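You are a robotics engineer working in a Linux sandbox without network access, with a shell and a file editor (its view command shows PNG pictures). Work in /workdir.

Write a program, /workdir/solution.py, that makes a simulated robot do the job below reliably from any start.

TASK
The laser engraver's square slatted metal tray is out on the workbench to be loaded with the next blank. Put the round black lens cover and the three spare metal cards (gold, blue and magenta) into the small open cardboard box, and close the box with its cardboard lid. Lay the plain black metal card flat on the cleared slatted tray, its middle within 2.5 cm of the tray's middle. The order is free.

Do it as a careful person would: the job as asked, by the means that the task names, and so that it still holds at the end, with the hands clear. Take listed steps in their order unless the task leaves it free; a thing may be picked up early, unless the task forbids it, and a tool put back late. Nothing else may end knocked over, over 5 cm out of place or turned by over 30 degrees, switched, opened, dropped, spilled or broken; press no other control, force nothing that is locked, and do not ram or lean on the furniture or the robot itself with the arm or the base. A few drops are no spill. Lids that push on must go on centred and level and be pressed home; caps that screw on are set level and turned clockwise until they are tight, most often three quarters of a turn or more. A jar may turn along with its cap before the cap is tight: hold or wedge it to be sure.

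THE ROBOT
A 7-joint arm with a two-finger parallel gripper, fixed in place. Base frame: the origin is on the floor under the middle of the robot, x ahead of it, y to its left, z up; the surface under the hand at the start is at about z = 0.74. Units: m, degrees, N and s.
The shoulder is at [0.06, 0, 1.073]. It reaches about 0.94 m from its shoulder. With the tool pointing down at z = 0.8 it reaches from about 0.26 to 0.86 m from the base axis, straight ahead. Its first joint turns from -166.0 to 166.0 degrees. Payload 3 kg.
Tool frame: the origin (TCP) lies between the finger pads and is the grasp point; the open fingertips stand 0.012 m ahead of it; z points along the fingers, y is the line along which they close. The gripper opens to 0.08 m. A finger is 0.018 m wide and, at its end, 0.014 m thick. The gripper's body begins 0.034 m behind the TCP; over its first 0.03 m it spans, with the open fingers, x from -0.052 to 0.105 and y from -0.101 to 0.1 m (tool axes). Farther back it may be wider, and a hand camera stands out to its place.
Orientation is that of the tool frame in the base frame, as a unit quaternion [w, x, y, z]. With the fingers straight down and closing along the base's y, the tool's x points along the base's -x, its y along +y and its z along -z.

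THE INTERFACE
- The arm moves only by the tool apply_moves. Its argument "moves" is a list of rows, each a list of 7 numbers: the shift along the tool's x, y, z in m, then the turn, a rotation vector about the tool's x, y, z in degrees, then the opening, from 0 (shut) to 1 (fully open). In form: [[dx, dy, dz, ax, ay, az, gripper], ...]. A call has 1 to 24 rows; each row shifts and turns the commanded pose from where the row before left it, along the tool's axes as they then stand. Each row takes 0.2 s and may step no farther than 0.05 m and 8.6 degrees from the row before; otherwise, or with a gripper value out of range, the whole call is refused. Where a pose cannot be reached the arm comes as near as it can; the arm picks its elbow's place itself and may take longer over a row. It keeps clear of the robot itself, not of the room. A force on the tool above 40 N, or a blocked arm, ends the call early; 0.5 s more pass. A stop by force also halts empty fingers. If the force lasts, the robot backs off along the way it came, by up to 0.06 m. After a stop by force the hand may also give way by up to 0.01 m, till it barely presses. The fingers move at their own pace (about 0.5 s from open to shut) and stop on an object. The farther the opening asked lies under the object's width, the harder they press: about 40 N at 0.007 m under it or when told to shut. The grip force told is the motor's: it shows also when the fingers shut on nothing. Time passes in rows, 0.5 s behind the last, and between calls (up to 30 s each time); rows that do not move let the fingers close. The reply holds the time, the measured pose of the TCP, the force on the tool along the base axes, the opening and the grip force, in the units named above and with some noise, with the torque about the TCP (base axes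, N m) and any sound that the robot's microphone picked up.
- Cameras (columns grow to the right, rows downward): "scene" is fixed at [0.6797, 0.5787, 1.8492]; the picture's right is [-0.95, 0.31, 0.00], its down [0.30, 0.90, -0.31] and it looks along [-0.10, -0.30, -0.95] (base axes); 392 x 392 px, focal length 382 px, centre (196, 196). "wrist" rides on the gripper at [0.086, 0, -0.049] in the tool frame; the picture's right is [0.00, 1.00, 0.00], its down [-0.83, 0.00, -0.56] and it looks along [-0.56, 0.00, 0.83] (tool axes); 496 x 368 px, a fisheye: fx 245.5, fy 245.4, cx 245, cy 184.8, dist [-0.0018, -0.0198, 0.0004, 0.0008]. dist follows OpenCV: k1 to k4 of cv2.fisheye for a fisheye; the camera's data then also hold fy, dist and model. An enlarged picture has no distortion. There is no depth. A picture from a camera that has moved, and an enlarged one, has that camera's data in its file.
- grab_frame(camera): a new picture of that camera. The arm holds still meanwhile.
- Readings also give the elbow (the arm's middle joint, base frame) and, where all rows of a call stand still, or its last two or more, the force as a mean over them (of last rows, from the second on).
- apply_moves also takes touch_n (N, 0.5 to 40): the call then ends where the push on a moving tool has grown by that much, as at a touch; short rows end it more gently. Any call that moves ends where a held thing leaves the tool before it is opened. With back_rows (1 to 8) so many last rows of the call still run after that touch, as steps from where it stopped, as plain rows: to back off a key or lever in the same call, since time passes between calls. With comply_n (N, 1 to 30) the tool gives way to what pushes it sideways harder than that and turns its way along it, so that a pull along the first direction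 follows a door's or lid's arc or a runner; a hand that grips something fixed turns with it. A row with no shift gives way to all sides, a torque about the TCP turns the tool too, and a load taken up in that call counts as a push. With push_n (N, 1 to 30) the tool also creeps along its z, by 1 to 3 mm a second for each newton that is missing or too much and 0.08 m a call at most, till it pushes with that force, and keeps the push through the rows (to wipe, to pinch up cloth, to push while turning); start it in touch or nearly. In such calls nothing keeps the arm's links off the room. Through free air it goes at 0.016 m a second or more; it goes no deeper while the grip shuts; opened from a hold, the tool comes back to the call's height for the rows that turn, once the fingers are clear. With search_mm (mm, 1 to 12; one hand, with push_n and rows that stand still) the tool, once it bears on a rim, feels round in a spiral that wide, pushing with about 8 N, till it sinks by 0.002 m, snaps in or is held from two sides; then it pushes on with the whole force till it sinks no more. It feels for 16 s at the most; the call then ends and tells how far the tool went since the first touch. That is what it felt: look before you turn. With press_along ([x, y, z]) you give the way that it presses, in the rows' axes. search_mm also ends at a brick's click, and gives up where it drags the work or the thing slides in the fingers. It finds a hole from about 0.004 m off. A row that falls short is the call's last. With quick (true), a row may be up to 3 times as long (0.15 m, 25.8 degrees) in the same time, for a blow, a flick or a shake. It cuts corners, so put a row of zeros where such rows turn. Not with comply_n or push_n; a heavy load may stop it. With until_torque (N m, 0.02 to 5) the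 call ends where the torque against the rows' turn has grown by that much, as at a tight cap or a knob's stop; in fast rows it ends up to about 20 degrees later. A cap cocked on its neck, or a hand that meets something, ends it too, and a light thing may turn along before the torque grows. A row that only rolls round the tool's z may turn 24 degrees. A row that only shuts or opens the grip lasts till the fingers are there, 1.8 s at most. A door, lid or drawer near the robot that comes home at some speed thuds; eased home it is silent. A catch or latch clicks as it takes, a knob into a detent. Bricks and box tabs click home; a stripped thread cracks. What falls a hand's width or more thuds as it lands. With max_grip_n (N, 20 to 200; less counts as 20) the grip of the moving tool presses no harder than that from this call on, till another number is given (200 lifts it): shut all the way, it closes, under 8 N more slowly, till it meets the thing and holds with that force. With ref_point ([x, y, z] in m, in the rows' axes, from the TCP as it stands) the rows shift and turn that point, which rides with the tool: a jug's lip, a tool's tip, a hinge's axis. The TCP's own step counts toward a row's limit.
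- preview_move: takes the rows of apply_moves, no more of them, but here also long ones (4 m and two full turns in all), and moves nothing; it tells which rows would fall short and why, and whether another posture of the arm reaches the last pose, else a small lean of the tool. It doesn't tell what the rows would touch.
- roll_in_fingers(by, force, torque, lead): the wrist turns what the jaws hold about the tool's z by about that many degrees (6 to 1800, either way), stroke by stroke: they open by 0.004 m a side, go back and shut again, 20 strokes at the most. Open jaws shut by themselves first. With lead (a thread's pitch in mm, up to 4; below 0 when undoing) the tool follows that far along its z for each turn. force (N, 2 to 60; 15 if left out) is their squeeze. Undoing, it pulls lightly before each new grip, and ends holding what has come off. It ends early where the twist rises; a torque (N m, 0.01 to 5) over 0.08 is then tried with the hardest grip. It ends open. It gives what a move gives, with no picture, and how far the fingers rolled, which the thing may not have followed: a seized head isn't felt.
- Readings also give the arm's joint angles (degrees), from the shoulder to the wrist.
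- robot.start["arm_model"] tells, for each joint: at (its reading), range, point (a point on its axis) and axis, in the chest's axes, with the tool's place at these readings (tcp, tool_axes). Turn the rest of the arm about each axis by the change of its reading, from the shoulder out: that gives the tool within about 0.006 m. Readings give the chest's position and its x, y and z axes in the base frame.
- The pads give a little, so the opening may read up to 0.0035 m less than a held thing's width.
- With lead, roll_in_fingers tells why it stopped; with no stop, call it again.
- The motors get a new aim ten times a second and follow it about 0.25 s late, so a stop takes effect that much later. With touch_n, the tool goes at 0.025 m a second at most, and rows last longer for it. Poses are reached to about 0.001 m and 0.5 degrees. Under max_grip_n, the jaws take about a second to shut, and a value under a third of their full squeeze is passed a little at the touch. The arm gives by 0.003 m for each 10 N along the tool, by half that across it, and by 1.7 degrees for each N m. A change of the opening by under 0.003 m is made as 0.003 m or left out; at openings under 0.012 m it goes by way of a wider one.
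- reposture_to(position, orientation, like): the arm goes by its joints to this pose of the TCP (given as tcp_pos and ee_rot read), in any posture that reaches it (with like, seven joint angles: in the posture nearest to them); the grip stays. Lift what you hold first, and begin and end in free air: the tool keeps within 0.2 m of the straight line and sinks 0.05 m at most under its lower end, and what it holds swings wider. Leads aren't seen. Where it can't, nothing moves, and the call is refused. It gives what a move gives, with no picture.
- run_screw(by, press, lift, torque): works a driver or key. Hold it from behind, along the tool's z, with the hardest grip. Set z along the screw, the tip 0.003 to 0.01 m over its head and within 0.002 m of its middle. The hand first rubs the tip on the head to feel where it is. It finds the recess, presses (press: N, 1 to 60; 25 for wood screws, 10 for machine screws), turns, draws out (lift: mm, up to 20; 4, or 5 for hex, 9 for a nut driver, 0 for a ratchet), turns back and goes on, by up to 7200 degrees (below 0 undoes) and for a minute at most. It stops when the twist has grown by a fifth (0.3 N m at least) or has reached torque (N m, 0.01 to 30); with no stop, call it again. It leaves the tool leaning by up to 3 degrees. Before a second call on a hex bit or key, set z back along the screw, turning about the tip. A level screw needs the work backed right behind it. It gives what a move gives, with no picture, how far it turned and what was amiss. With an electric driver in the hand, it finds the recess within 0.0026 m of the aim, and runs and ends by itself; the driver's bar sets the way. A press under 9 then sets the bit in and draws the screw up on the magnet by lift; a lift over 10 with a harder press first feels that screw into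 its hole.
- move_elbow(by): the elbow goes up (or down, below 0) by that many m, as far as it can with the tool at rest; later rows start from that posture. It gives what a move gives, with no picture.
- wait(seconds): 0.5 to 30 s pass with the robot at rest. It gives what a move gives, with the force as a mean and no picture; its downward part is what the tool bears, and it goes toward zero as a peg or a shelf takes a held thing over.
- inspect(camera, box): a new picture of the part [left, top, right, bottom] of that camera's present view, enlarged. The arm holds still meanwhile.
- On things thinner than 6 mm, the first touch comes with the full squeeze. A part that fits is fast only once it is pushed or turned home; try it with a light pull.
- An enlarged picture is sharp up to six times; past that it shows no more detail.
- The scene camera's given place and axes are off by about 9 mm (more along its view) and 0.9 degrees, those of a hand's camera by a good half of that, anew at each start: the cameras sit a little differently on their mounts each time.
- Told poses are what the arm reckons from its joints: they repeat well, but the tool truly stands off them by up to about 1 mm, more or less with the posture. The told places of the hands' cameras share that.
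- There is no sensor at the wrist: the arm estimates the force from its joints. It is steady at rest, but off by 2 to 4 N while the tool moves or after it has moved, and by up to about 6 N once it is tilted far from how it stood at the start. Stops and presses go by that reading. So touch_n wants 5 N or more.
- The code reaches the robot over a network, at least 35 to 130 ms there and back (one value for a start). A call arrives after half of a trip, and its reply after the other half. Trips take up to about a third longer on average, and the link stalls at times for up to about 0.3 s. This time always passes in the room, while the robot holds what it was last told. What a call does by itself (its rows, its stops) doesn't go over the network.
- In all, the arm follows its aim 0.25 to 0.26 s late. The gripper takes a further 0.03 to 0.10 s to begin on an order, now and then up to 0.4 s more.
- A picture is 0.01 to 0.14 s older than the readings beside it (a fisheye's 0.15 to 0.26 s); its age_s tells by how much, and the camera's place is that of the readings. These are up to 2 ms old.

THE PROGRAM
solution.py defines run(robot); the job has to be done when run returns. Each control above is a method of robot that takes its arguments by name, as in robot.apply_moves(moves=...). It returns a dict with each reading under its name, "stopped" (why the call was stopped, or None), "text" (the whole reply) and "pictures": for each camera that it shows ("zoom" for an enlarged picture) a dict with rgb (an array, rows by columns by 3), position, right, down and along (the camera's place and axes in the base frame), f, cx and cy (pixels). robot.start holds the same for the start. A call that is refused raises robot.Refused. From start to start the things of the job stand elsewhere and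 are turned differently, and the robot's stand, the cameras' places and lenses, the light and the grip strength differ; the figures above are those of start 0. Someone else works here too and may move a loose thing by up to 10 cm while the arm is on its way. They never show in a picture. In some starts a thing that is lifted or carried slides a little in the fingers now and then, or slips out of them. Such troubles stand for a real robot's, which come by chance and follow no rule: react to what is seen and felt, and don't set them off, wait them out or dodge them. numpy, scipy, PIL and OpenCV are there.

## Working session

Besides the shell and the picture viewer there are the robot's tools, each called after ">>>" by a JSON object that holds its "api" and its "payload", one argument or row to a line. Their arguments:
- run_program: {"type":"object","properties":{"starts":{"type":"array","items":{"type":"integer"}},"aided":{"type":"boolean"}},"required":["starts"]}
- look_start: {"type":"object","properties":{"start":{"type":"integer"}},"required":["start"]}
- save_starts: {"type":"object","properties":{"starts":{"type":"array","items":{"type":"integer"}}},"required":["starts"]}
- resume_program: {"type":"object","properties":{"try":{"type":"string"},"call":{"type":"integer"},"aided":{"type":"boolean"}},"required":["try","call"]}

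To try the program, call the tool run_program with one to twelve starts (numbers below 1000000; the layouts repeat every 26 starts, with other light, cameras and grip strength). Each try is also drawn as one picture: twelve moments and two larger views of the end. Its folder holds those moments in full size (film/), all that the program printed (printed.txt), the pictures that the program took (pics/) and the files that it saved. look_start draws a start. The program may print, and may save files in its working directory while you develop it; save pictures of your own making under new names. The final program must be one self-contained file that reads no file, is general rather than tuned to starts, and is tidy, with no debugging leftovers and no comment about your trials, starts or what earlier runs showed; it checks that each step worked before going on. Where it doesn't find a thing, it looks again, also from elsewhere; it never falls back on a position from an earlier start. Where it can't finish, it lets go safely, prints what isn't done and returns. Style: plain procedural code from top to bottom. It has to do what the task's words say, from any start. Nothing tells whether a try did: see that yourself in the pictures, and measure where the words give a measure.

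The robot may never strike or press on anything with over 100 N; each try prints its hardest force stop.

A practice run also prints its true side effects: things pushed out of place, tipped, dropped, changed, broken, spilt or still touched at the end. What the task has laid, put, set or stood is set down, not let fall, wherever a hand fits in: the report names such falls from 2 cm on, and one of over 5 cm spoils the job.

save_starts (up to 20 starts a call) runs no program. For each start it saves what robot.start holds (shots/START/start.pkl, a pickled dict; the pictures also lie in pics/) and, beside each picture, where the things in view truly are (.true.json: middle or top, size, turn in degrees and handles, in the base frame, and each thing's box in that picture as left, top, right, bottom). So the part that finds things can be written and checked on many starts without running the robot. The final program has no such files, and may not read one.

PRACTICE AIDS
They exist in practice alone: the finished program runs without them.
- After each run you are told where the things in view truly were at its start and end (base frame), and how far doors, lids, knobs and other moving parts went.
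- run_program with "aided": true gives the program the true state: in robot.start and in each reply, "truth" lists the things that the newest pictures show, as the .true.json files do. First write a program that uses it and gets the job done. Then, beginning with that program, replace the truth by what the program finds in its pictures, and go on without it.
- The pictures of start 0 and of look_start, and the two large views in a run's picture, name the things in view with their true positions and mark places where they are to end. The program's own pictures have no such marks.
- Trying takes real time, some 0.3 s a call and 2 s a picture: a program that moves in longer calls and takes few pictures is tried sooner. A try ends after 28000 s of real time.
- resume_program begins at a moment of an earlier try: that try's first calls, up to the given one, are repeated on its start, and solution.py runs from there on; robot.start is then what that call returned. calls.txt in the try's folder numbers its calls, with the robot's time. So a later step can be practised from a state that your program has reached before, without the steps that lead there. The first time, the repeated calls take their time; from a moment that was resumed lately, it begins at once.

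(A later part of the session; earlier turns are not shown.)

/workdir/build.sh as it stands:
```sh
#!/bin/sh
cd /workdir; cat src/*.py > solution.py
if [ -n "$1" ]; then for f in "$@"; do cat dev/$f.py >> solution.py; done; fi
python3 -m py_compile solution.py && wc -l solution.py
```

>>> {"api": "run_program", "payload": {
  "starts": [1080,1081,1085,1086,1087,1088,1089,1090,1091,1092,1093,1094],
  "aided": true
}}

```text
start 1080: the program ran to its end; ended at 411 s after 278 calls; force stops 1, the hardest at 40 N; side effects: none; picture: runs/038_start1080/film.png
truly, at the start (base frame, m): black lens cover middle [0.339, 0.552, 0.759], turned -45.0 degrees; small mailing box middle [0.63, 0.557, 0.757], turned 24.0 degrees; metal card middle [0.038, 0.851, 0.74], turned 101.0 degrees; metal card middle [0.468, 0.413, 0.74], turned 42.0 degrees; metal card middle [0.54, 0.28, 0.74], turned 121.0 degrees; mailing box lid middle [0.715, 0.279, 0.748], turned -49.0 degrees; metal card middle [0.203, 0.704, 0.74], turned -45.0 degrees; slatted laser bed top [0.339, 0.552, 0.755], turned -44.0 degrees; slatted aluminium tray middle [0.339, 0.552, 0.747], turned -45.0 degrees
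truly, at the end (base frame, m): small mailing box middle [0.627, 0.559, 0.757], turned 24.0 degrees; mailing box lid middle [0.626, 0.559, 0.771], turned -66.0 degrees; metal card middle [0.335, 0.549, 0.755], turned -44.0 degrees; slatted laser bed top [0.339, 0.552, 0.755], turned -44.0 degrees; slatted aluminium tray middle [0.339, 0.552, 0.747], turned -45.0 degrees
truly, parts that move: amber laser shield slides from 0 (shut) to 165 (open) mm: 165 at the start, 165 to 165 on the way, 165 at the end; laser stop button slides from 0 (shut) to 5 (open) mm: 0 at the start, 0 to 0 on the way, 0 at the end
Done.

start 1081: the program ran to its end; ended at 351 s after 239 calls; force stops 1, the hardest at 40 N; side effects: none; picture: runs/038_start1081/film.png
truly, at the start (base frame, m): black lens cover middle [0.269, 0.481, 0.759], turned -45.0 degrees; small mailing box middle [0.541, 0.452, 0.757], turned -128.0 degrees; metal card middle [0.118, 0.815, 0.74], turned -95.0 degrees; metal card middle [0.32, 0.308, 0.74], turned -136.0 degrees; metal card middle [0.476, 0.25, 0.74], turned 146.0 degrees; mailing box lid middle [0.661, 0.256, 0.748], turned -62.0 degrees; metal card middle [0.098, 0.525, 0.74], turned -45.0 degrees; slatted laser bed top [0.269, 0.481, 0.755], turned -44.0 degrees; slatted aluminium tray middle [0.269, 0.481, 0.747], turned -45.0 degrees; grey spacer middle [0.391, 0.651, 0.748], turned -45.0 degrees
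truly, at the end (base frame, m): small mailing box middle [0.548, 0.452, 0.757], turned -128.0 degrees; mailing box lid middle [0.548, 0.453, 0.771], turned -38.0 degrees; metal card middle [0.265, 0.48, 0.755], turned -45.0 degrees; slatted laser bed top [0.269, 0.481, 0.755], turned -44.0 degrees; slatted aluminium tray middle [0.269, 0.481, 0.747], turned -45.0 degrees; grey spacer middle [0.391, 0.651, 0.748], turned -45.0 degrees
truly, parts that move: amber laser shield slides from 0 (shut) to 165 (open) mm: 165 at the start, 165 to 165 on the way, 165 at the end
Done.

start 1085: the program ran to its end; ended at 412 s after 278 calls; force stops 0; side effects: none; picture: runs/038_start1085/film.png
truly, at the start (base frame, m): black lens cover middle [0.304, 0.516, 0.759], turned -45.0 degrees; small mailing box middle [0.635, 0.584, 0.757], turned -114.0 degrees; metal card middle [0.147, 0.656, 0.74], turned 55.0 degrees; metal card middle [0.409, 0.449, 0.74], turned -132.0 degrees; metal card middle [0.551, 0.161, 0.74], turned 151.0 degrees; mailing box lid middle [0.704, 0.313, 0.748], turned -49.0 degrees; metal card middle [0.211, 0.615, 0.74], turned -45.0 degrees; slatted laser bed top [0.304, 0.516, 0.755], turned -44.0 degrees; slatted aluminium tray middle [0.304, 0.516, 0.747], turned -45.0 degrees
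truly, at the end (base frame, m): small mailing box middle [0.636, 0.583, 0.757], turned -114.0 degrees; mailing box lid middle [0.636, 0.584, 0.771], turned -24.0 degrees; metal card middle [0.302, 0.515, 0.755], turned -46.0 degrees; slatted laser bed top [0.303, 0.518, 0.755], turned -45.0 degrees; slatted aluminium tray middle [0.303, 0.518, 0.747], turned -45.0 degrees
truly, parts that move: amber laser shield slides from 0 (shut) to 165 (open) mm: 165 at the start, 165 to 165 on the way, 165 at the end; material dial turns from -50 (shut) to 50 (open) degrees: -50 at the start, -50 to -50 on the way, -50 at the end; laser stop button slides from 0 (shut) to 5 (open) mm: 0 at the start, 0 to 0 on the way, 0 at the end
Trying again: the arm stopped in row 3: the held thing left the tool; the commanded pose is now the measured one
Done.

start 1086: the program ran to its end; ended at 466 s after 315 calls; force stops 0; side effects: none; picture: runs/038_start1086/film.png
truly, at the start (base frame, m): black lens cover middle [0.304, 0.587, 0.759], turned -45.0 degrees; small mailing box middle [0.664, 0.555, 0.757], turned -140.0 degrees; metal card middle [0.238, 0.702, 0.74], turned 70.0 degrees; metal card middle [0.424, 0.423, 0.74], turned -141.0 degrees; metal card middle [0.467, 0.354, 0.74], turned -45.0 degrees; mailing box lid middle [0.612, 0.341, 0.748], turned -40.0 degrees; metal card middle [0.306, 0.76, 0.74], turned -45.0 degrees; slatted laser bed top [0.304, 0.587, 0.755], turned -44.0 degrees; slatted aluminium tray middle [0.304, 0.587, 0.747], turned -45.0 degrees
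truly, at the end (base frame, m): small mailing box middle [0.648, 0.539, 0.757], turned -140.0 degrees; mailing box lid middle [0.648, 0.54, 0.771], turned -50.0 degrees; metal card middle [0.303, 0.583, 0.755], turned -46.0 degrees; slatted laser bed top [0.305, 0.587, 0.755], turned -44.0 degrees; slatted aluminium tray middle [0.305, 0.587, 0.747], turned -45.0 degrees
truly, parts that move: amber laser shield slides from 0 (shut) to 165 (open) mm: 165 at the start, 165 to 165 on the way, 165 at the end; laser stop button slides from 0 (shut) to 5 (open) mm: 0 at the start, 0 to 0 on the way, 0 at the end; material dial turns from -50 (shut) to 50 (open) degrees: -50 at the start, -50 to -50 on the way, -50 at the end
Trying again: the arm stopped in row 4: the held thing left the tool; the commanded pose is now the measured one
Trying again: the arm stopped in row 3: the held thing left the tool; the commanded pose is now the measured one
Trying again: the arm stopped in row 3: the held thing left the tool; the commanded pose is now the measured one
Done.

start 1087: the program ran to its end; ended at 370 s after 257 calls; force stops 0; side effects: none; picture: runs/038_start1087/film.png
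truly, at the start (base frame, m): black lens cover middle [0.339, 0.34, 0.759], turned -45.0 degrees; small mailing box middle [0.645, 0.346, 0.757], turned 157.0 degrees; metal card middle [0.152, 0.716, 0.74], turned 169.0 degrees; metal card middle [0.439, 0.192, 0.74], turned -16.0 degrees; metal card middle [0.502, 0.106, 0.74], turned -45.0 degrees; mailing box lid middle [0.629, 0.055, 0.748], turned -163.0 degrees; metal card middle [0.157, 0.382, 0.74], turned -45.0 degrees; slatted laser bed top [0.339, 0.34, 0.755], turned -44.0 degrees; slatted aluminium tray middle [0.339, 0.34, 0.747], turned -45.0 degrees
truly, at the end (base frame, m): small mailing box middle [0.642, 0.35, 0.757], turned 156.0 degrees; mailing box lid middle [0.642, 0.351, 0.771], turned 156.0 degrees; metal card middle [0.34, 0.332, 0.755], turned -46.0 degrees; slatted laser bed top [0.339, 0.34, 0.755], turned -44.0 degrees; slatted aluminium tray middle [0.339, 0.34, 0.747], turned -45.0 degrees; grey spacer middle [0.462, 0.51, 0.748], turned -45.0 degrees; grey spacer middle [0.504, 0.552, 0.748], turned -45.0 degrees
truly, parts that move: amber laser shield slides from 0 (shut) to 165 (open) mm: 165 at the start, 165 to 165 on the way, 165 at the end; laser stop button slides from 0 (shut) to 5 (open) mm: 0 at the start, 0 to 0 on the way, 0 at the end; material dial turns from -50 (shut) to 50 (open) degrees: -50 at the start, -50 to -50 on the way, -50 at the end
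Done.

start 1088: the program ran to its end; ended at 322 s after 218 calls; force stops 2, the hardest at 40 N; side effects: none; picture: runs/038_start1088/film.png
truly, at the start (base frame, m): black lens cover middle [0.304, 0.516, 0.759], turned -45.0 degrees; small mailing box middle [0.561, 0.512, 0.757], turned -150.0 degrees; metal card middle [0.18, 0.785, 0.74], turned 146.0 degrees; metal card middle [0.395, 0.405, 0.74], turned -72.0 degrees; metal card middle [0.474, 0.367, 0.74], turned -30.0 degrees; mailing box lid middle [0.601, 0.228, 0.748], turned 103.0 degrees; metal card middle [0.187, 0.596, 0.74], turned -45.0 degrees; slatted laser bed top [0.304, 0.516, 0.755], turned -44.0 degrees; slatted aluminium tray middle [0.304, 0.516, 0.747], turned -45.0 degrees
truly, at the end (base frame, m): small mailing box middle [0.564, 0.509, 0.757], turned -150.0 degrees; mailing box lid middle [0.564, 0.509, 0.771], turned 120.0 degrees; metal card middle [0.302, 0.509, 0.755], turned -46.0 degrees; slatted laser bed top [0.303, 0.517, 0.755], turned -44.0 degrees; slatted aluminium tray middle [0.303, 0.517, 0.747], turned -45.0 degrees
truly, parts that move: amber laser shield slides from 0 (shut) to 165 (open) mm: 165 at the start, 165 to 165 on the way, 165 at the end
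Done.

start 1089: the program ran to its end; ended at 392 s after 269 calls; force stops 1, the hardest at 40 N; side effects: none; picture: runs/038_start1089/film.png
truly, at the start (base frame, m): black lens cover middle [0.375, 0.516, 0.759], turned -45.0 degrees; small mailing box middle [0.653, 0.512, 0.757], turned 119.0 degrees; metal card middle [0.074, 0.742, 0.74], turned -67.0 degrees; metal card middle [0.591, 0.236, 0.74], turned 47.0 degrees; metal card middle [0.512, 0.316, 0.74], turned -60.0 degrees; mailing box lid middle [0.701, 0.297, 0.748], turned 42.0 degrees; metal card middle [0.297, 0.635, 0.74], turned -45.0 degrees; slatted laser bed top [0.375, 0.516, 0.755], turned -44.0 degrees; slatted aluminium tray middle [0.375, 0.516, 0.747], turned -45.0 degrees
truly, at the end (base frame, m): small mailing box middle [0.658, 0.51, 0.757], turned 119.0 degrees; mailing box lid middle [0.659, 0.51, 0.771], turned 29.0 degrees; metal card middle [0.373, 0.509, 0.755], turned -46.0 degrees; slatted laser bed top [0.375, 0.516, 0.755], turned -44.0 degrees; slatted aluminium tray middle [0.375, 0.516, 0.747], turned -45.0 degrees
truly, parts that move: amber laser shield slides from 0 (shut) to 165 (open) mm: 165 at the start, 165 to 165 on the way, 165 at the end; laser stop button slides from 0 (shut) to 5 (open) mm: 0 at the start, 0 to 0 on the way, 0 at the end; material dial turns from -50 (shut) to 50 (open) degrees: -50 at the start, -50 to -50 on the way, -50 at the end
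Trying again: the arm stopped in row 4: the held thing left the tool; the commanded pose is now the measured one
Done.

start 1090: the program ran to its end; ended at 465 s after 315 calls; force stops 0; side effects: none; picture: runs/038_start1090/film.png
truly, at the start (base frame, m): black lens cover middle [0.339, 0.552, 0.759], turned -45.0 degrees; small mailing box middle [0.624, 0.532, 0.757], turned 33.0 degrees; metal card middle [0.114, 0.865, 0.74], turned -107.0 degrees; metal card middle [0.457, 0.395, 0.74], turned -179.0 degrees; metal card middle [0.502, 0.318, 0.74], turned -45.0 degrees; mailing box lid middle [0.675, 0.275, 0.748], turned -77.0 degrees; metal card middle [0.258, 0.641, 0.74], turned -45.0 degrees; slatted laser bed top [0.339, 0.552, 0.755], turned -44.0 degrees; slatted aluminium tray middle [0.339, 0.552, 0.747], turned -45.0 degrees; grey spacer middle [0.462, 0.722, 0.748], turned -45.0 degrees
truly, at the end (base frame, m): small mailing box middle [0.632, 0.531, 0.757], turned 33.0 degrees; mailing box lid middle [0.632, 0.531, 0.771], turned -57.0 degrees; metal card middle [0.338, 0.548, 0.755], turned -46.0 degrees; slatted laser bed top [0.339, 0.552, 0.755], turned -44.0 degrees; slatted aluminium tray middle [0.339, 0.552, 0.747], turned -45.0 degrees
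truly, parts that move: amber laser shield slides from 0 (shut) to 165 (open) mm: 165 at the start, 165 to 165 on the way, 165 at the end; material dial turns from -50 (shut) to 50 (open) degrees: -50 at the start, -50 to -50 on the way, -50 at the end
Trying again: the arm stopped in row 5: the held thing left the tool; the commanded pose is now the measured one
Trying again: the arm stopped in row 24: the held thing left the tool; the commanded pose is now the measured one
Done.

start 1091: the program ran to its end; ended at 365 s after 245 calls; force stops 0; side effects: none; picture: runs/038_start1091/film.png
truly, at the start (base frame, m): black lens cover middle [0.339, 0.552, 0.759], turned -45.0 degrees; small mailing box middle [0.639, 0.525, 0.757], turned 133.0 degrees; metal card middle [0.329, 0.728, 0.74], turned 174.0 degrees; metal card middle [0.419, 0.361, 0.74], turned -52.0 degrees; metal card middle [0.467, 0.446, 0.74], turned -149.0 degrees; mailing box lid middle [0.624, 0.211, 0.748], turned 124.0 degrees; metal card middle [0.168, 0.587, 0.74], turned -45.0 degrees; slatted laser bed top [0.339, 0.552, 0.755], turned -44.0 degrees
truly, at the end (base frame, m): small mailing box middle [0.644, 0.524, 0.757], turned 133.0 degrees; mailing box lid middle [0.644, 0.524, 0.771], turned 133.0 degrees; metal card middle [0.337, 0.551, 0.755], turned -46.0 degrees; slatted laser bed top [0.337, 0.554, 0.755], turned -45.0 degrees; slatted aluminium tray middle [0.337, 0.554, 0.747], turned -45.0 degrees
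truly, parts that move: amber laser shield slides from 0 (shut) to 165 (open) mm: 165 at the start, 165 to 165 on the way, 165 at the end; laser stop button slides from 0 (shut) to 5 (open) mm: 0 at the start, 0 to 0 on the way, 0 at the end; material dial turns from -50 (shut) to 50 (open) degrees: -50 at the start, -50 to -50 on the way, -50 at the end
Done.

start 1092: the program ran to its end; ended at 444 s after 293 calls; force stops 0; side effects: none; picture: runs/038_start1092/film.png
truly, at the start (base frame, m): black lens cover middle [0.53, 0.25, 0.759], turned -90.0 degrees; small mailing box middle [0.808, 0.074, 0.757], turned -166.0 degrees; metal card middle [0.452, 0.706, 0.74], turned 173.0 degrees; metal card middle [0.569, 0.099, 0.74], turned -66.0 degrees; metal card middle [0.447, -0.142, 0.74], turned 75.0 degrees; mailing box lid middle [0.596, -0.115, 0.748], turned -64.0 degrees; metal card middle [0.565, 0.522, 0.74], turned -90.0 degrees; slatted laser bed top [0.53, 0.25, 0.755], turned -89.0 degrees
truly, at the end (base frame, m): small mailing box middle [0.814, 0.068, 0.757], turned -166.0 degrees; mailing box lid middle [0.815, 0.067, 0.771], turned -76.0 degrees; metal card middle [0.526, 0.249, 0.755], turned -90.0 degrees; slatted laser bed top [0.529, 0.251, 0.755], turned -89.0 degrees; slatted aluminium tray middle [0.529, 0.251, 0.747], turned -90.0 degrees; grey spacer middle [0.738, 0.283, 0.748], turned -90.0 degrees
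truly, parts that move: amber laser shield slides from 0 (shut) to 165 (open) mm: 165 at the start, 165 to 165 on the way, 165 at the end; laser stop button slides from 0 (shut) to 5 (open) mm: 0 at the start, 0 to 0 on the way, 0 at the end
Trying again: the arm stopped in row 10: the held thing left the tool; the commanded pose is now the measured one
Trying again: the arm stopped in row 10: the held thing left the tool; the commanded pose is now the measured one
Trying again: the arm stopped in row 3: the held thing left the tool; the commanded pose is now the measured one
Done.

start 1093: the program ran to its end; ended at 483 s after 337 calls; force stops 0; side effects: none; picture: runs/038_start1093/film.png
truly, at the start (base frame, m): black lens cover middle [0.375, 0.516, 0.759], turned -45.0 degrees; small mailing box middle [0.608, 0.509, 0.757], turned -45.0 degrees; metal card middle [0.12, 0.626, 0.74], turned 30.0 degrees; metal card middle [0.517, 0.301, 0.74], turned 62.0 degrees; metal card middle [0.672, 0.19, 0.74], turned 33.0 degrees; mailing box lid middle [0.73, 0.357, 0.748], turned -74.0 degrees; metal card middle [0.172, 0.767, 0.74], turned -45.0 degrees; slatted laser bed top [0.375, 0.516, 0.755], turned -44.0 degrees; slatted aluminium tray middle [0.375, 0.516, 0.747], turned -45.0 degrees; grey spacer middle [0.498, 0.687, 0.748], turned -45.0 degrees
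truly, at the end (base frame, m): small mailing box middle [0.615, 0.508, 0.757], turned -45.0 degrees; mailing box lid middle [0.615, 0.508, 0.771], turned -45.0 degrees; metal card middle [0.375, 0.519, 0.755], turned -44.0 degrees; slatted laser bed top [0.374, 0.517, 0.755], turned -44.0 degrees; slatted aluminium tray middle [0.374, 0.517, 0.747], turned -45.0 degrees
truly, parts that move: amber laser shield slides from 0 (shut) to 165 (open) mm: 165 at the start, 165 to 165 on the way, 165 at the end; laser power switch turns from -12 (shut) to 12 (open) degrees: 12 at the start, 12 to 12 on the way, 12 at the end
Trying again: the arm stopped in row 18: the held thing left the tool; the commanded pose is now the measured one
Trying again: the arm stopped in row 7: the held thing left the tool; the commanded pose is now the measured one
Trying again: the arm stopped in row 6: the held thing left the tool; the commanded pose is now the measured one
Done.

start 1094: the program ran to its end; ended at 361 s after 249 calls; force stops 0; side effects: none; picture: runs/038_start1094/film.png
truly, at the start (base frame, m): black lens cover middle [0.269, 0.552, 0.759], turned -45.0 degrees; small mailing box middle [0.631, 0.52, 0.757], turned 48.0 degrees; metal card middle [0.004, 0.843, 0.74], turned -122.0 degrees; metal card middle [0.311, 0.403, 0.74], turned -127.0 degrees; metal card middle [0.455, 0.368, 0.74], turned -10.0 degrees; mailing box lid middle [0.556, 0.241, 0.748], turned -72.0 degrees; metal card middle [0.303, 0.688, 0.74], turned -45.0 degrees; slatted laser bed top [0.269, 0.552, 0.755], turned -44.0 degrees
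truly, at the end (base frame, m): small mailing box middle [0.639, 0.518, 0.757], turned 48.0 degrees; mailing box lid middle [0.64, 0.518, 0.771], turned -42.0 degrees; metal card middle [0.269, 0.545, 0.755], turned -46.0 degrees; slatted laser bed top [0.27, 0.551, 0.755], turned -44.0 degrees; slatted aluminium tray middle [0.27, 0.551, 0.747], turned -45.0 degrees
truly, parts that move: amber laser shield slides from 0 (shut) to 165 (open) mm: 165 at the start, 165 to 165 on the way, 165 at the end; material dial turns from -50 (shut) to 50 (open) degrees: -50 at the start, -50 to -50 on the way, -50 at the end
Done.
```

```bash
cd /workdir && ./build.sh && wc -l solution.py && sed -n 1,420p solution.py
```

```text
1106 solution.py
1106 solution.py
"""Pack the lens cover and three cards into the box, close it, and lay the black card on the tray."""
import itertools

import cv2
import numpy as np
from scipy.optimize import least_squares
from scipy.spatial.transform import Rotation

UP = np.array([0.0, 0.0, 1.0])
SHOULDER = np.array([0.06, 0.0, 0.0])
BENCH = 0.74
TIP = 0.0124          # from the TCP to the fingertips
REACH = 0.78          # from the shoulder, with the tool pointing down
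CARDS = ('magenta card', 'blue card', 'gold card', 'black card')
SIZE = {'cover': (0.067, 0.067, 0.008), 'tray': (0.126, 0.126, 0.015), 'box': (0.135, 0.135, 0.035),
        'lid': (0.143, 0.143, 0.016), **{card: (0.086, 0.054, 0.001) for card in CARDS}}
RIM = BENCH + SIZE['box'][2]
HALF_LID = SIZE['lid'][0] / 2
OVERHANG = 0.028      # of the pinched point of the lid, beyond the bench's edge
SQUEEZE = 0.0027      # how far under a card's width the fingers are told to shut: a light grip
PITCH = 27            # of the held lid; with less, the hand would meet the bench
HUES = {'magenta card': (305, 340), 'blue card': (200, 235), 'gold card': (38, 60), 'box': (20, 40), 'lid': (20, 40)}

# What is known in this run; see run() for most of it. Later come: aim, the pose last commanded; edge, the yaw of the
# inward normal and the offset of the bench's front edge; held, what is in the fingers; picked, where that was taken;
# grip and pinched, the hand's pose on the held lid and its opening there.
S = {}


class Trouble(Exception):
    """A step did not work."""


class Missing(Trouble):
    """A thing is nowhere to be seen."""


# ---------------------------------------------------------------- geometry

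def heading(yaw):
    return np.array([np.cos(np.radians(yaw)), np.sin(np.radians(yaw)), 0.0])


def turned(axis, degrees):
    return Rotation.from_rotvec(np.radians(degrees) * np.asarray(axis)).as_matrix()


def flat(p):
    return np.array([p[0], p[1], 0.0])


def bearing(p):
    return np.degrees(np.arctan2(p[1] - SHOULDER[1], p[0] - SHOULDER[0]))


def radius(p):
    return np.linalg.norm(flat(p) - SHOULDER)


def distance(p, q):
    return np.linalg.norm(flat(p) - flat(q))


def nearest(yaw, wanted, period):
    """The angle, of yaw plus whole periods, that lies nearest to the wanted one."""
    return wanted + (yaw - wanted + period / 2) % period - period / 2


def pointing_down(yaw, lean=0.0):
    """Fingers down, closing across the yaw, camera behind; lean swings the fingertips ahead."""
    return turned(UP, yaw) @ turned((0, 1, 0), -lean) @ np.diag([-1.0, 1.0, -1.0])


# ---------------------------------------------------------------- pictures

def project(view, points):
    """Pixel places (column, row) of points given in the base frame."""
    origin, axes = view['position'], view['axes']
    if view['fisheye']:
        origin = origin + axes @ S['mount'][:3]
        axes = axes @ Rotation.from_rotvec(S['mount'][3:]).as_matrix()
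    x, y, z = np.moveaxis((points - origin) @ axes, -1, 0)
    if view['fisheye']:
        off_axis = np.hypot(x, y) + 1e-12
        angle = np.minimum(np.arctan2(off_axis, z), 1.5)
        scale = angle * np.polyval([*view['dist'][::-1], 1.0], angle ** 2) / off_axis
    else:
        scale = 1 / np.maximum(z, 1e-3)
    return np.stack([view['cx'] - 0.5 + view['f'] * x * scale,
                     view['cy'] - 0.5 + view.get('fy', view['f']) * y * scale], -1)


def make_view(picture):
    """A picture with its colours taken relative to the bench's white, and a mask of what shows the room."""
    view = dict(picture, position=np.array(picture['position'], float), fisheye=picture.get('model') == 'fisheye',
                axes=np.array([picture['right'], picture['down'], picture['along']], float).T)
    rgb = picture['rgb'].astype(np.float32)
    rows, columns = np.indices(rgb.shape[:2])
    view['valid'] = np.ones(rgb.shape[:2], np.float32)
    if view['fisheye']:
        fingertips = view['cy'] + 0.285 * view['f']
        view['valid'][(np.hypot(columns - view['cx'], rows - view['cy']) > 0.96 * view['f']) | (rows > fingertips)] = 0
    pale = rgb[(view['valid'] > 0) & (rgb.min(2) >= 0.65 * rgb.max(2))]
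    level = pale.min(1)
    white = np.median(pale[level >= 0.85 * np.percentile(level, 92)], 0) + 1
    view['rgb'] = rgb / white.astype(np.float32)
    return view


def sample(image, pixels, interpolation=cv2.INTER_LINEAR):
    return cv2.remap(image, pixels.astype(np.float32), None, interpolation)


def ramp(value, low, high):
    return np.clip((value - low) / (high - low), 0, 1).astype(np.float32)


def top_view(view, centre, span, height, cell):
    """The picture laid onto a level plane: colours, validity and the base-frame place of each cell."""
    steps = cell * np.arange(-round(span / cell), round(span / cell) + 1)
    x, y = np.meshgrid(centre[0] + steps, centre[1] + steps)
    places = np.dstack([x, y, np.full_like(x, height)])
    pixels = project(view, places)
    return sample(view['rgb'], pixels), sample(view['valid'], pixels, cv2.INTER_NEAREST), places


def disc(metres, cell):
    return cv2.getStructuringElement(cv2.MORPH_ELLIPSE, (int(metres / cell) | 1,) * 2)


def roughness(grey, cell):
    """How fast the brightness changes, per millimetre."""
    grey = cv2.GaussianBlur(grey, (0, 0), 0.0012 / cell)
    return np.hypot(*np.gradient(grey)) * (0.001 / cell)


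def likeness(name, rgb, cell, floor):
    """For each cell of a top view, how much it looks like that thing, from 0 to 1."""
    hue, saturation, value = cv2.split(cv2.cvtColor(rgb, cv2.COLOR_RGB2HSV))
    if name in HUES:
        low, high = HUES[name]
        return (ramp(hue, low - 4, low) * ramp(hue, high + 4, high) * ramp(saturation, 0.18, 0.34)
                * ramp(value, 0.06, 0.14))
    colourless = ramp(saturation * value, 0.25, 0.15)
    if name == 'black card':
        value = cv2.morphologyEx(value, cv2.MORPH_CLOSE, disc(0.014, cell))
        return colourless * ramp(np.log(value + 1e-3), np.log(0.42), np.log(0.2 if floor == BENCH else 0.09))
    if name == 'cover':
        return colourless * ramp(value, 0.7, 0.5) * ramp(roughness(value, cell), 0.012, 0.004)
    grey = colourless * ramp(cv2.morphologyEx(value, cv2.MORPH_OPEN, disc(0.014, cell)), 0.85, 0.65)
    striped = cv2.morphologyEx(ramp(roughness(value, cell), 0.003, 0.009), cv2.MORPH_CLOSE, disc(0.01, cell))
    return grey * striped if cell < 0.003 else grey


def stencil(name, yaw, cell):
    """Weights that give the mean within a thing's outline less the mean just outside it."""
    length, width, _ = SIZE[name]
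    margin = 0.02 if length > 0.1 else 0.01
    reach = int((np.hypot(length, width) / 2 + 1.5 * margin) / cell)
    x, y = cell * np.mgrid[-reach:reach + 1, -reach:reach + 1][::-1]
    c, s, _ = heading(yaw)
    beyond = np.maximum(np.abs(c * x + s * y) - length / 2, np.abs(c * y - s * x) - width / 2)
    if name == 'cover':
        beyond = np.hypot(x, y) - length / 2 + 0.002
    inside = ramp(beyond, cell / 2, -cell / 2)
    ring = ramp(beyond, margin + cell / 2, margin - cell / 2) - inside
    if name in ('box', 'tray'):
        inside *= beyond > -0.02
    return inside / inside.sum() - ring / ring.sum()


def spot(name, views, centre, span, cell, floor=BENCH):
    """The best matches of a thing that lies on that floor, as (score, place, yaw), best first."""
    height = floor + SIZE[name][2] * (0.7 if name in ('box', 'tray') else 1)
    layers = []
    for view in views:
        rgb, valid, places = top_view(view, centre, span + SIZE[name][0], height, cell)
        layers.append(np.where(valid > 0, likeness(name, rgb, cell, floor), -1))
    layer = np.max(layers, 0)
    layer[layer < 0] = 0.3
    yaws = np.arange(0, {'cover': 1}.get(name, 180 if name in CARDS else 90), 2 if cell < 0.003 else 10)
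    scores = np.array([cv2.filter2D(layer, -1, stencil(name, yaw, cell)) for yaw in yaws])
    best = scores.max(0)
    best[np.linalg.norm(places[..., :2] - centre[:2], axis=2) > span] = 0
    found = []
    for _ in range(4):
        at = np.unravel_index(best.argmax(), best.shape)
        found.append((float(best[at]), flat(places[at]), float(yaws[scores[:, at[0], at[1]].argmax()])))
        best[np.linalg.norm(places - places[at], axis=2) < 0.08] = 0
    return found


def is_plain(view, place, yaw):
    """Whether a cardboard square shows one even face, as the lid does and the open box does not."""
    x, y = np.meshgrid(np.linspace(-0.058, 0.058, 24), np.linspace(-0.058, 0.058, 24))
    points = place + x[..., None] * heading(yaw) + y[..., None] * heading(yaw + 90) + UP * (BENCH + 0.018)
    shade = np.log(sample(view['rgb'], project(view, points))[..., 0] + 0.05)
    terms = np.c_[np.ones(x.size), x.ravel(), y.ravel()]
    return np.mean(np.abs(shade.ravel() - terms @ np.linalg.lstsq(terms, shade.ravel(), rcond=None)[0])) < 0.08


def outline(view, centre, axes, size):
    """Points on the silhouette of a block in its own frame, with the edge's direction and the way outward."""
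    eye, half = (view['position'] - centre) @ axes, np.array(size) / 2
    points = []
    for along, signs in itertools.product(range(3), itertools.product((-1, 1), repeat=2)):
        across = [(along + 1) % 3, (along + 2) % 3]
        facing = signs * eye[across] > half[across]
        if facing[0] != facing[1]:
            outward = np.zeros(3)
            outward[across] = signs
            for step in np.arange(0.004 - half[along], half[along] - 0.003, 0.004):
                points.append([outward * half + np.eye(3)[along] * step, np.eye(3)[along], outward])
    return np.moveaxis(np.array(points), 1, 0)


def cardboard_edges(view, centre, axes, size, reach):
    """Silhouette points of a cardboard block, their normals in the picture, where the edge is seen along those,
    and how many points were in view."""
    points, along, outward = outline(view, centre, axes, size)
    pixels, ahead, outside = (project(view, centre + (points + 1e-4 * way) @ axes.T) for way in (0, along, outward))
    normals = (ahead - pixels)[:, ::-1] * (1, -1)
    normals /= np.linalg.norm(normals, axis=1, keepdims=True) + 1e-12
    normals *= np.sign(np.sum(normals * (outside - pixels), 1, keepdims=True))
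    offsets = np.arange(-reach - 3, reach + 3.1, 0.5)
    lines = pixels[:, None] + offsets[:, None] * normals[:, None]
    rgb = sample(view['rgb'], lines)
    tint = ((rgb[..., 0] - rgb[..., 2]) / (rgb.sum(2) + 0.1)).clip(0, 0.25)
    tint *= (rgb[..., 1] > rgb[..., 2] - 0.05)
    drop = cv2.filter2D(tint, -1, np.array([[1, 2, 3, 3, 2, 0, -2, -3, -3, -2, -1]]) / 11)[:, 5:-5]
    peak = drop[:, 1:-1].argmax(1) + 1
    before, at, after = (drop[np.arange(len(peak)), peak + k] for k in (-1, 0, 1))
    shift = offsets[5 + peak] + 0.25 * np.clip((before - after) / np.minimum(before - 2 * at + after, -1e-6), -1, 1)
    in_view = sample(view['valid'], pixels[:, None], cv2.INTER_NEAREST)[:, 0] > 0
    keep = in_view & (at > 0.06)
    return points[keep], normals[keep], (np.sum(pixels * normals, 1) + shift)[keep], in_view.sum()


def fit_block(views, size, pose_of, start, leeway, reaches=(14, 7, 3, 2), with_mount=False):
    """Fit pose_of(values) -> (centre, axes) to a cardboard block's outline, and the camera's mount too if asked.
    Gives the values and the share of the visible outline that agrees. Blur may move all edges in a little."""
    count, mount = len(start), S['mount']
    first = np.r_[start, 0.3, mount if with_mount else []]
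    scale = np.r_[leeway, 0.15, ([0.006] * 3 + [0.012] * 3) * with_mount]

    def misses(steps, edges):
        values = first + steps * scale
        S['mount'] = values[count + 1:] if with_mount else mount
        centre, axes = pose_of(values[:count])
        return np.concatenate([np.sum(project(view, centre + points @ axes.T) * normals, 1) - seen - values[count]
                               for view, (points, normals, seen, _) in zip(views, edges)] + [steps])

    steps, miss, edges = np.zeros(len(first)), [], []
    for reach in reaches:
        edges = [cardboard_edges(view, *pose_of((first + steps * scale)[:count]), size, reach) for view in views]
        steps = least_squares(misses, steps, args=(edges,), loss='cauchy', f_scale=reach / 4, max_nfev=20).x
        miss = misses(steps, edges)[:-len(steps)]
    return (first + steps * scale)[:count], np.sum(np.abs(miss) < 1) / max(30, sum(edge[3] for edge in edges))


def fit_standing(name, views, place, yaw, **options):
    """The exact (place, yaw) of the box or the lid standing on the bench, and how well its outline agrees."""
    def pose_of(values):
        return flat(values) + UP * (BENCH + SIZE[name][2] / 2), turned(UP, values[2])

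    values, agreement = fit_block(views, SIZE[name], pose_of, [*place[:2], yaw], (0.02, 0.02, 10), **options)
    return flat(values), values[2], agreement


def bench_edge(views, yaws, near=SHOULDER, leeway=1.0):
    """An edge of the bench, as the longest straight step from dark to bright that passes near a point: which of those
    yaws its inward normal has, and its offset along that."""
    cell, points, slopes = 0.002, [], []
    for view in views:
        rgb, valid, places = top_view(view, view['position'], 0.4, BENCH, cell)
        down, across = np.gradient(ramp(rgb.min(2), 0.45, 0.85))
        keep = (cv2.erode(valid, disc(0.01, cell)) > 0) & (np.hypot(down, across) > 0.03)
        points.append(places[keep])
        slopes.append(np.c_[across[keep], down[keep], 0 * down[keep]])
    points, slopes = np.vstack(points), np.vstack(slopes)
    offsets, lines = np.arange(-2000, 2000) / 1000, []
    for yaw in yaws:
        normal = heading(yaw)
        votes = np.bincount(np.round(1000 * (points @ normal + 2)).astype(int), slopes @ normal, len(offsets))
        votes = np.convolve(votes, [1, 2, 3, 4, 3, 2, 1], 'same')
        votes[np.abs(offsets - near @ normal) > leeway] = -np.inf
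        lines.append((votes.max(), yaw, offsets[votes.argmax()]))
    return max(lines)[1:]


def depth(places):
    """How far behind the bench's front edge."""
    return places @ heading(S['edge'][0]) - S['edge'][1]


def within(places, centre, yaw, half_length, half_width):
    return (np.abs((places - centre) @ turned(UP, yaw))[..., :2] < (half_length, half_width)).all(-1)


def last_seen(name):
    """Where a thing was last seen; one not seen yet counts as being at the robot."""
    return S['seen'][name][0] if name in S['seen'] else SHOULDER


def covers(name, places, margin=0.0):
    """Whether those places lie in the footprint of a thing where it was last seen."""
    if name not in S['seen']:
        return np.zeros(np.shape(places)[:-1], bool)
    return within(places, *S['seen'][name], SIZE[name][0] / 2 + margin, SIZE[name][1] / 2 + margin)


def floor_under(name, place):
    """The height of what a card or the cover lies on at that place."""
    below = [SIZE[other][2] for other in ('tray', 'lid') if SIZE[name][0] < 0.1 and covers(other, place)]
    return BENCH + max(below, default=0)


def clutter(view, name):
    """Places round a thing that are not bare bench, and places where something tall may stand."""
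    cell = 0.003
    rgb, valid, places = top_view(view, last_seen(name), 0.3, BENCH, cell)
    _, saturation, value = cv2.split(cv2.cvtColor(rgb, cv2.COLOR_RGB2HSV))
    coloured = (saturation > 0.3) & (value > 0.15)
    busy = (coloured | (value < 0.45) | (roughness(value, cell) > 0.012)) & (cv2.erode(valid, disc(0.012, cell)) > 0)
    low = cv2.dilate(coloured.astype(np.uint8), disc(0.04, cell)) > 0
    for other in ('tray', 'black card', 'cover'):
        low |= covers(other, places, 0.025)
    tall = cv2.morphologyEx((busy & ~low & (depth(places) > 0.03)).astype(np.uint8), cv2.MORPH_OPEN, disc(0.01, cell))
    eye = view['position']
    tall = places[tall > 0] + (eye - places[tall > 0]) * 0.04 / (eye[2] - BENCH)
    return places[busy & ~covers(name, places, 0.007)], tall


# ---------------------------------------------------------------- moving

def measured():
    w, x, y, z = S['reply']['ee_rot']
    return np.array(S['reply']['tcp_pos'], float), Rotation.from_quat([x, y, z, w]).as_matrix()


def holding():
    return S['reply']['finger_force'] > 3 and S['reply']['width'] > 0.008


def move(place=None, axes=None, width=None, step=0.045, turn=8, rest=0, **options):
    """One straight move from the pose last aimed at. Gives the reason why it stopped early, or None."""
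    start, now = S['aim']
    place = start if place is None else place
    axes = now if axes is None else axes
    shift, spin = place - start, Rotation.from_matrix(now.T @ axes).as_rotvec()
    count = int(max(1, np.ceil(np.linalg.norm(shift) / step), np.ceil(np.degrees(np.linalg.norm(spin)) / turn)))
    widths = np.broadcast_to(S['width'] if width is None else width, count if np.ndim(width) == 0 else len(width))
    count, S['width'] = len(widths), widths[-1]
    rows = []
    for opening in widths / 0.08:
        rows.append([*(now.T @ shift / count), *np.degrees(spin / count), opening])
        now = now @ Rotation.from_rotvec(spin / count).as_matrix()
    rows = np.array(rows + [[0] * 6 + rows[-1][6:]] * rest).tolist()
    for first in range(0, len(rows), 24):
        S['reply'] = S['robot'].apply_moves(moves=rows[first:first + 24], **options)
        if S['reply']['stopped']:
            break
    stopped = S['reply']['stopped']
    if not stopped:
        S['aim'] = place, axes
    elif 'touch_n' in options:
        S['aim'] = start + shift * ((measured()[0] - start) @ shift) / (shift @ shift), axes
    else:
        S['aim'] = measured()
    return stopped


def go(place=None, axes=None, width=None, **options):
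    """A move that has to arrive."""
    for _ in range(2):
        stopped = move(place, axes, width, **options)
        if stopped:
            raise Trouble(f'the arm {stopped}')
        (place, axes), (here, here_axes) = S['aim'], measured()
        if np.linalg.norm(here - place) < 0.004 and Rotation.from_matrix(here_axes.T @ axes).magnitude() < 0.035:
            return
        S['aim'], width = (here, here_axes), None
    raise Trouble('the arm cannot reach a pose')


def shift_by(way, **options):
    go(S['aim'][0] + way, **options)


def feel_down(lowest, force=5):
    """Lower the hand till it touches, its tips to that height at most. Gives the height that the tips came to.
    The force reading wanders, so an early touch counts only if a second push gets no farther."""
    tips = np.inf
    for _ in range(6):
        for height, step in ((lowest + 0.009, 0.004), (lowest, 0.0015)):
            goal = flat(S['aim'][0]) + UP * (height + TIP)
            if S['aim'][0][2] > goal[2] and move(goal, step=step, touch_n=force):
                break
        before, tips = tips, measured()[0][2] - TIP
        if tips < lowest + 0.0055 or tips > before - 0.0015:
            break
    return tips


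def reaching(place, yaw):
    """Fingers down at that yaw, leaning outward as far as the distance calls for."""
    lean = np.interp(radius(place), [0.775, 0.82, 0.845, 0.865], [0, 10, 20, 30])
    return turned(heading(bearing(place) + 90), -lean) @ pointing_down(yaw)


def reposture(place, axes, like):
    """Go to a pose by the joints, in the posture nearest to those angles."""
    orientation = np.roll(Rotation.from_matrix(axes).as_quat(), 1)
    S['reply'] = S['robot'].reposture_to(position=place.tolist(), orientation=orientation.tolist(),
                                         like=[float(angle) for angle in like])
    S['aim'] = measured() if S['reply']['stopped'] else (place, axes)


def unroll_wrist():
    """Bring a wrist that was rolled over for the lid back to its plain posture, well above the bench."""
```

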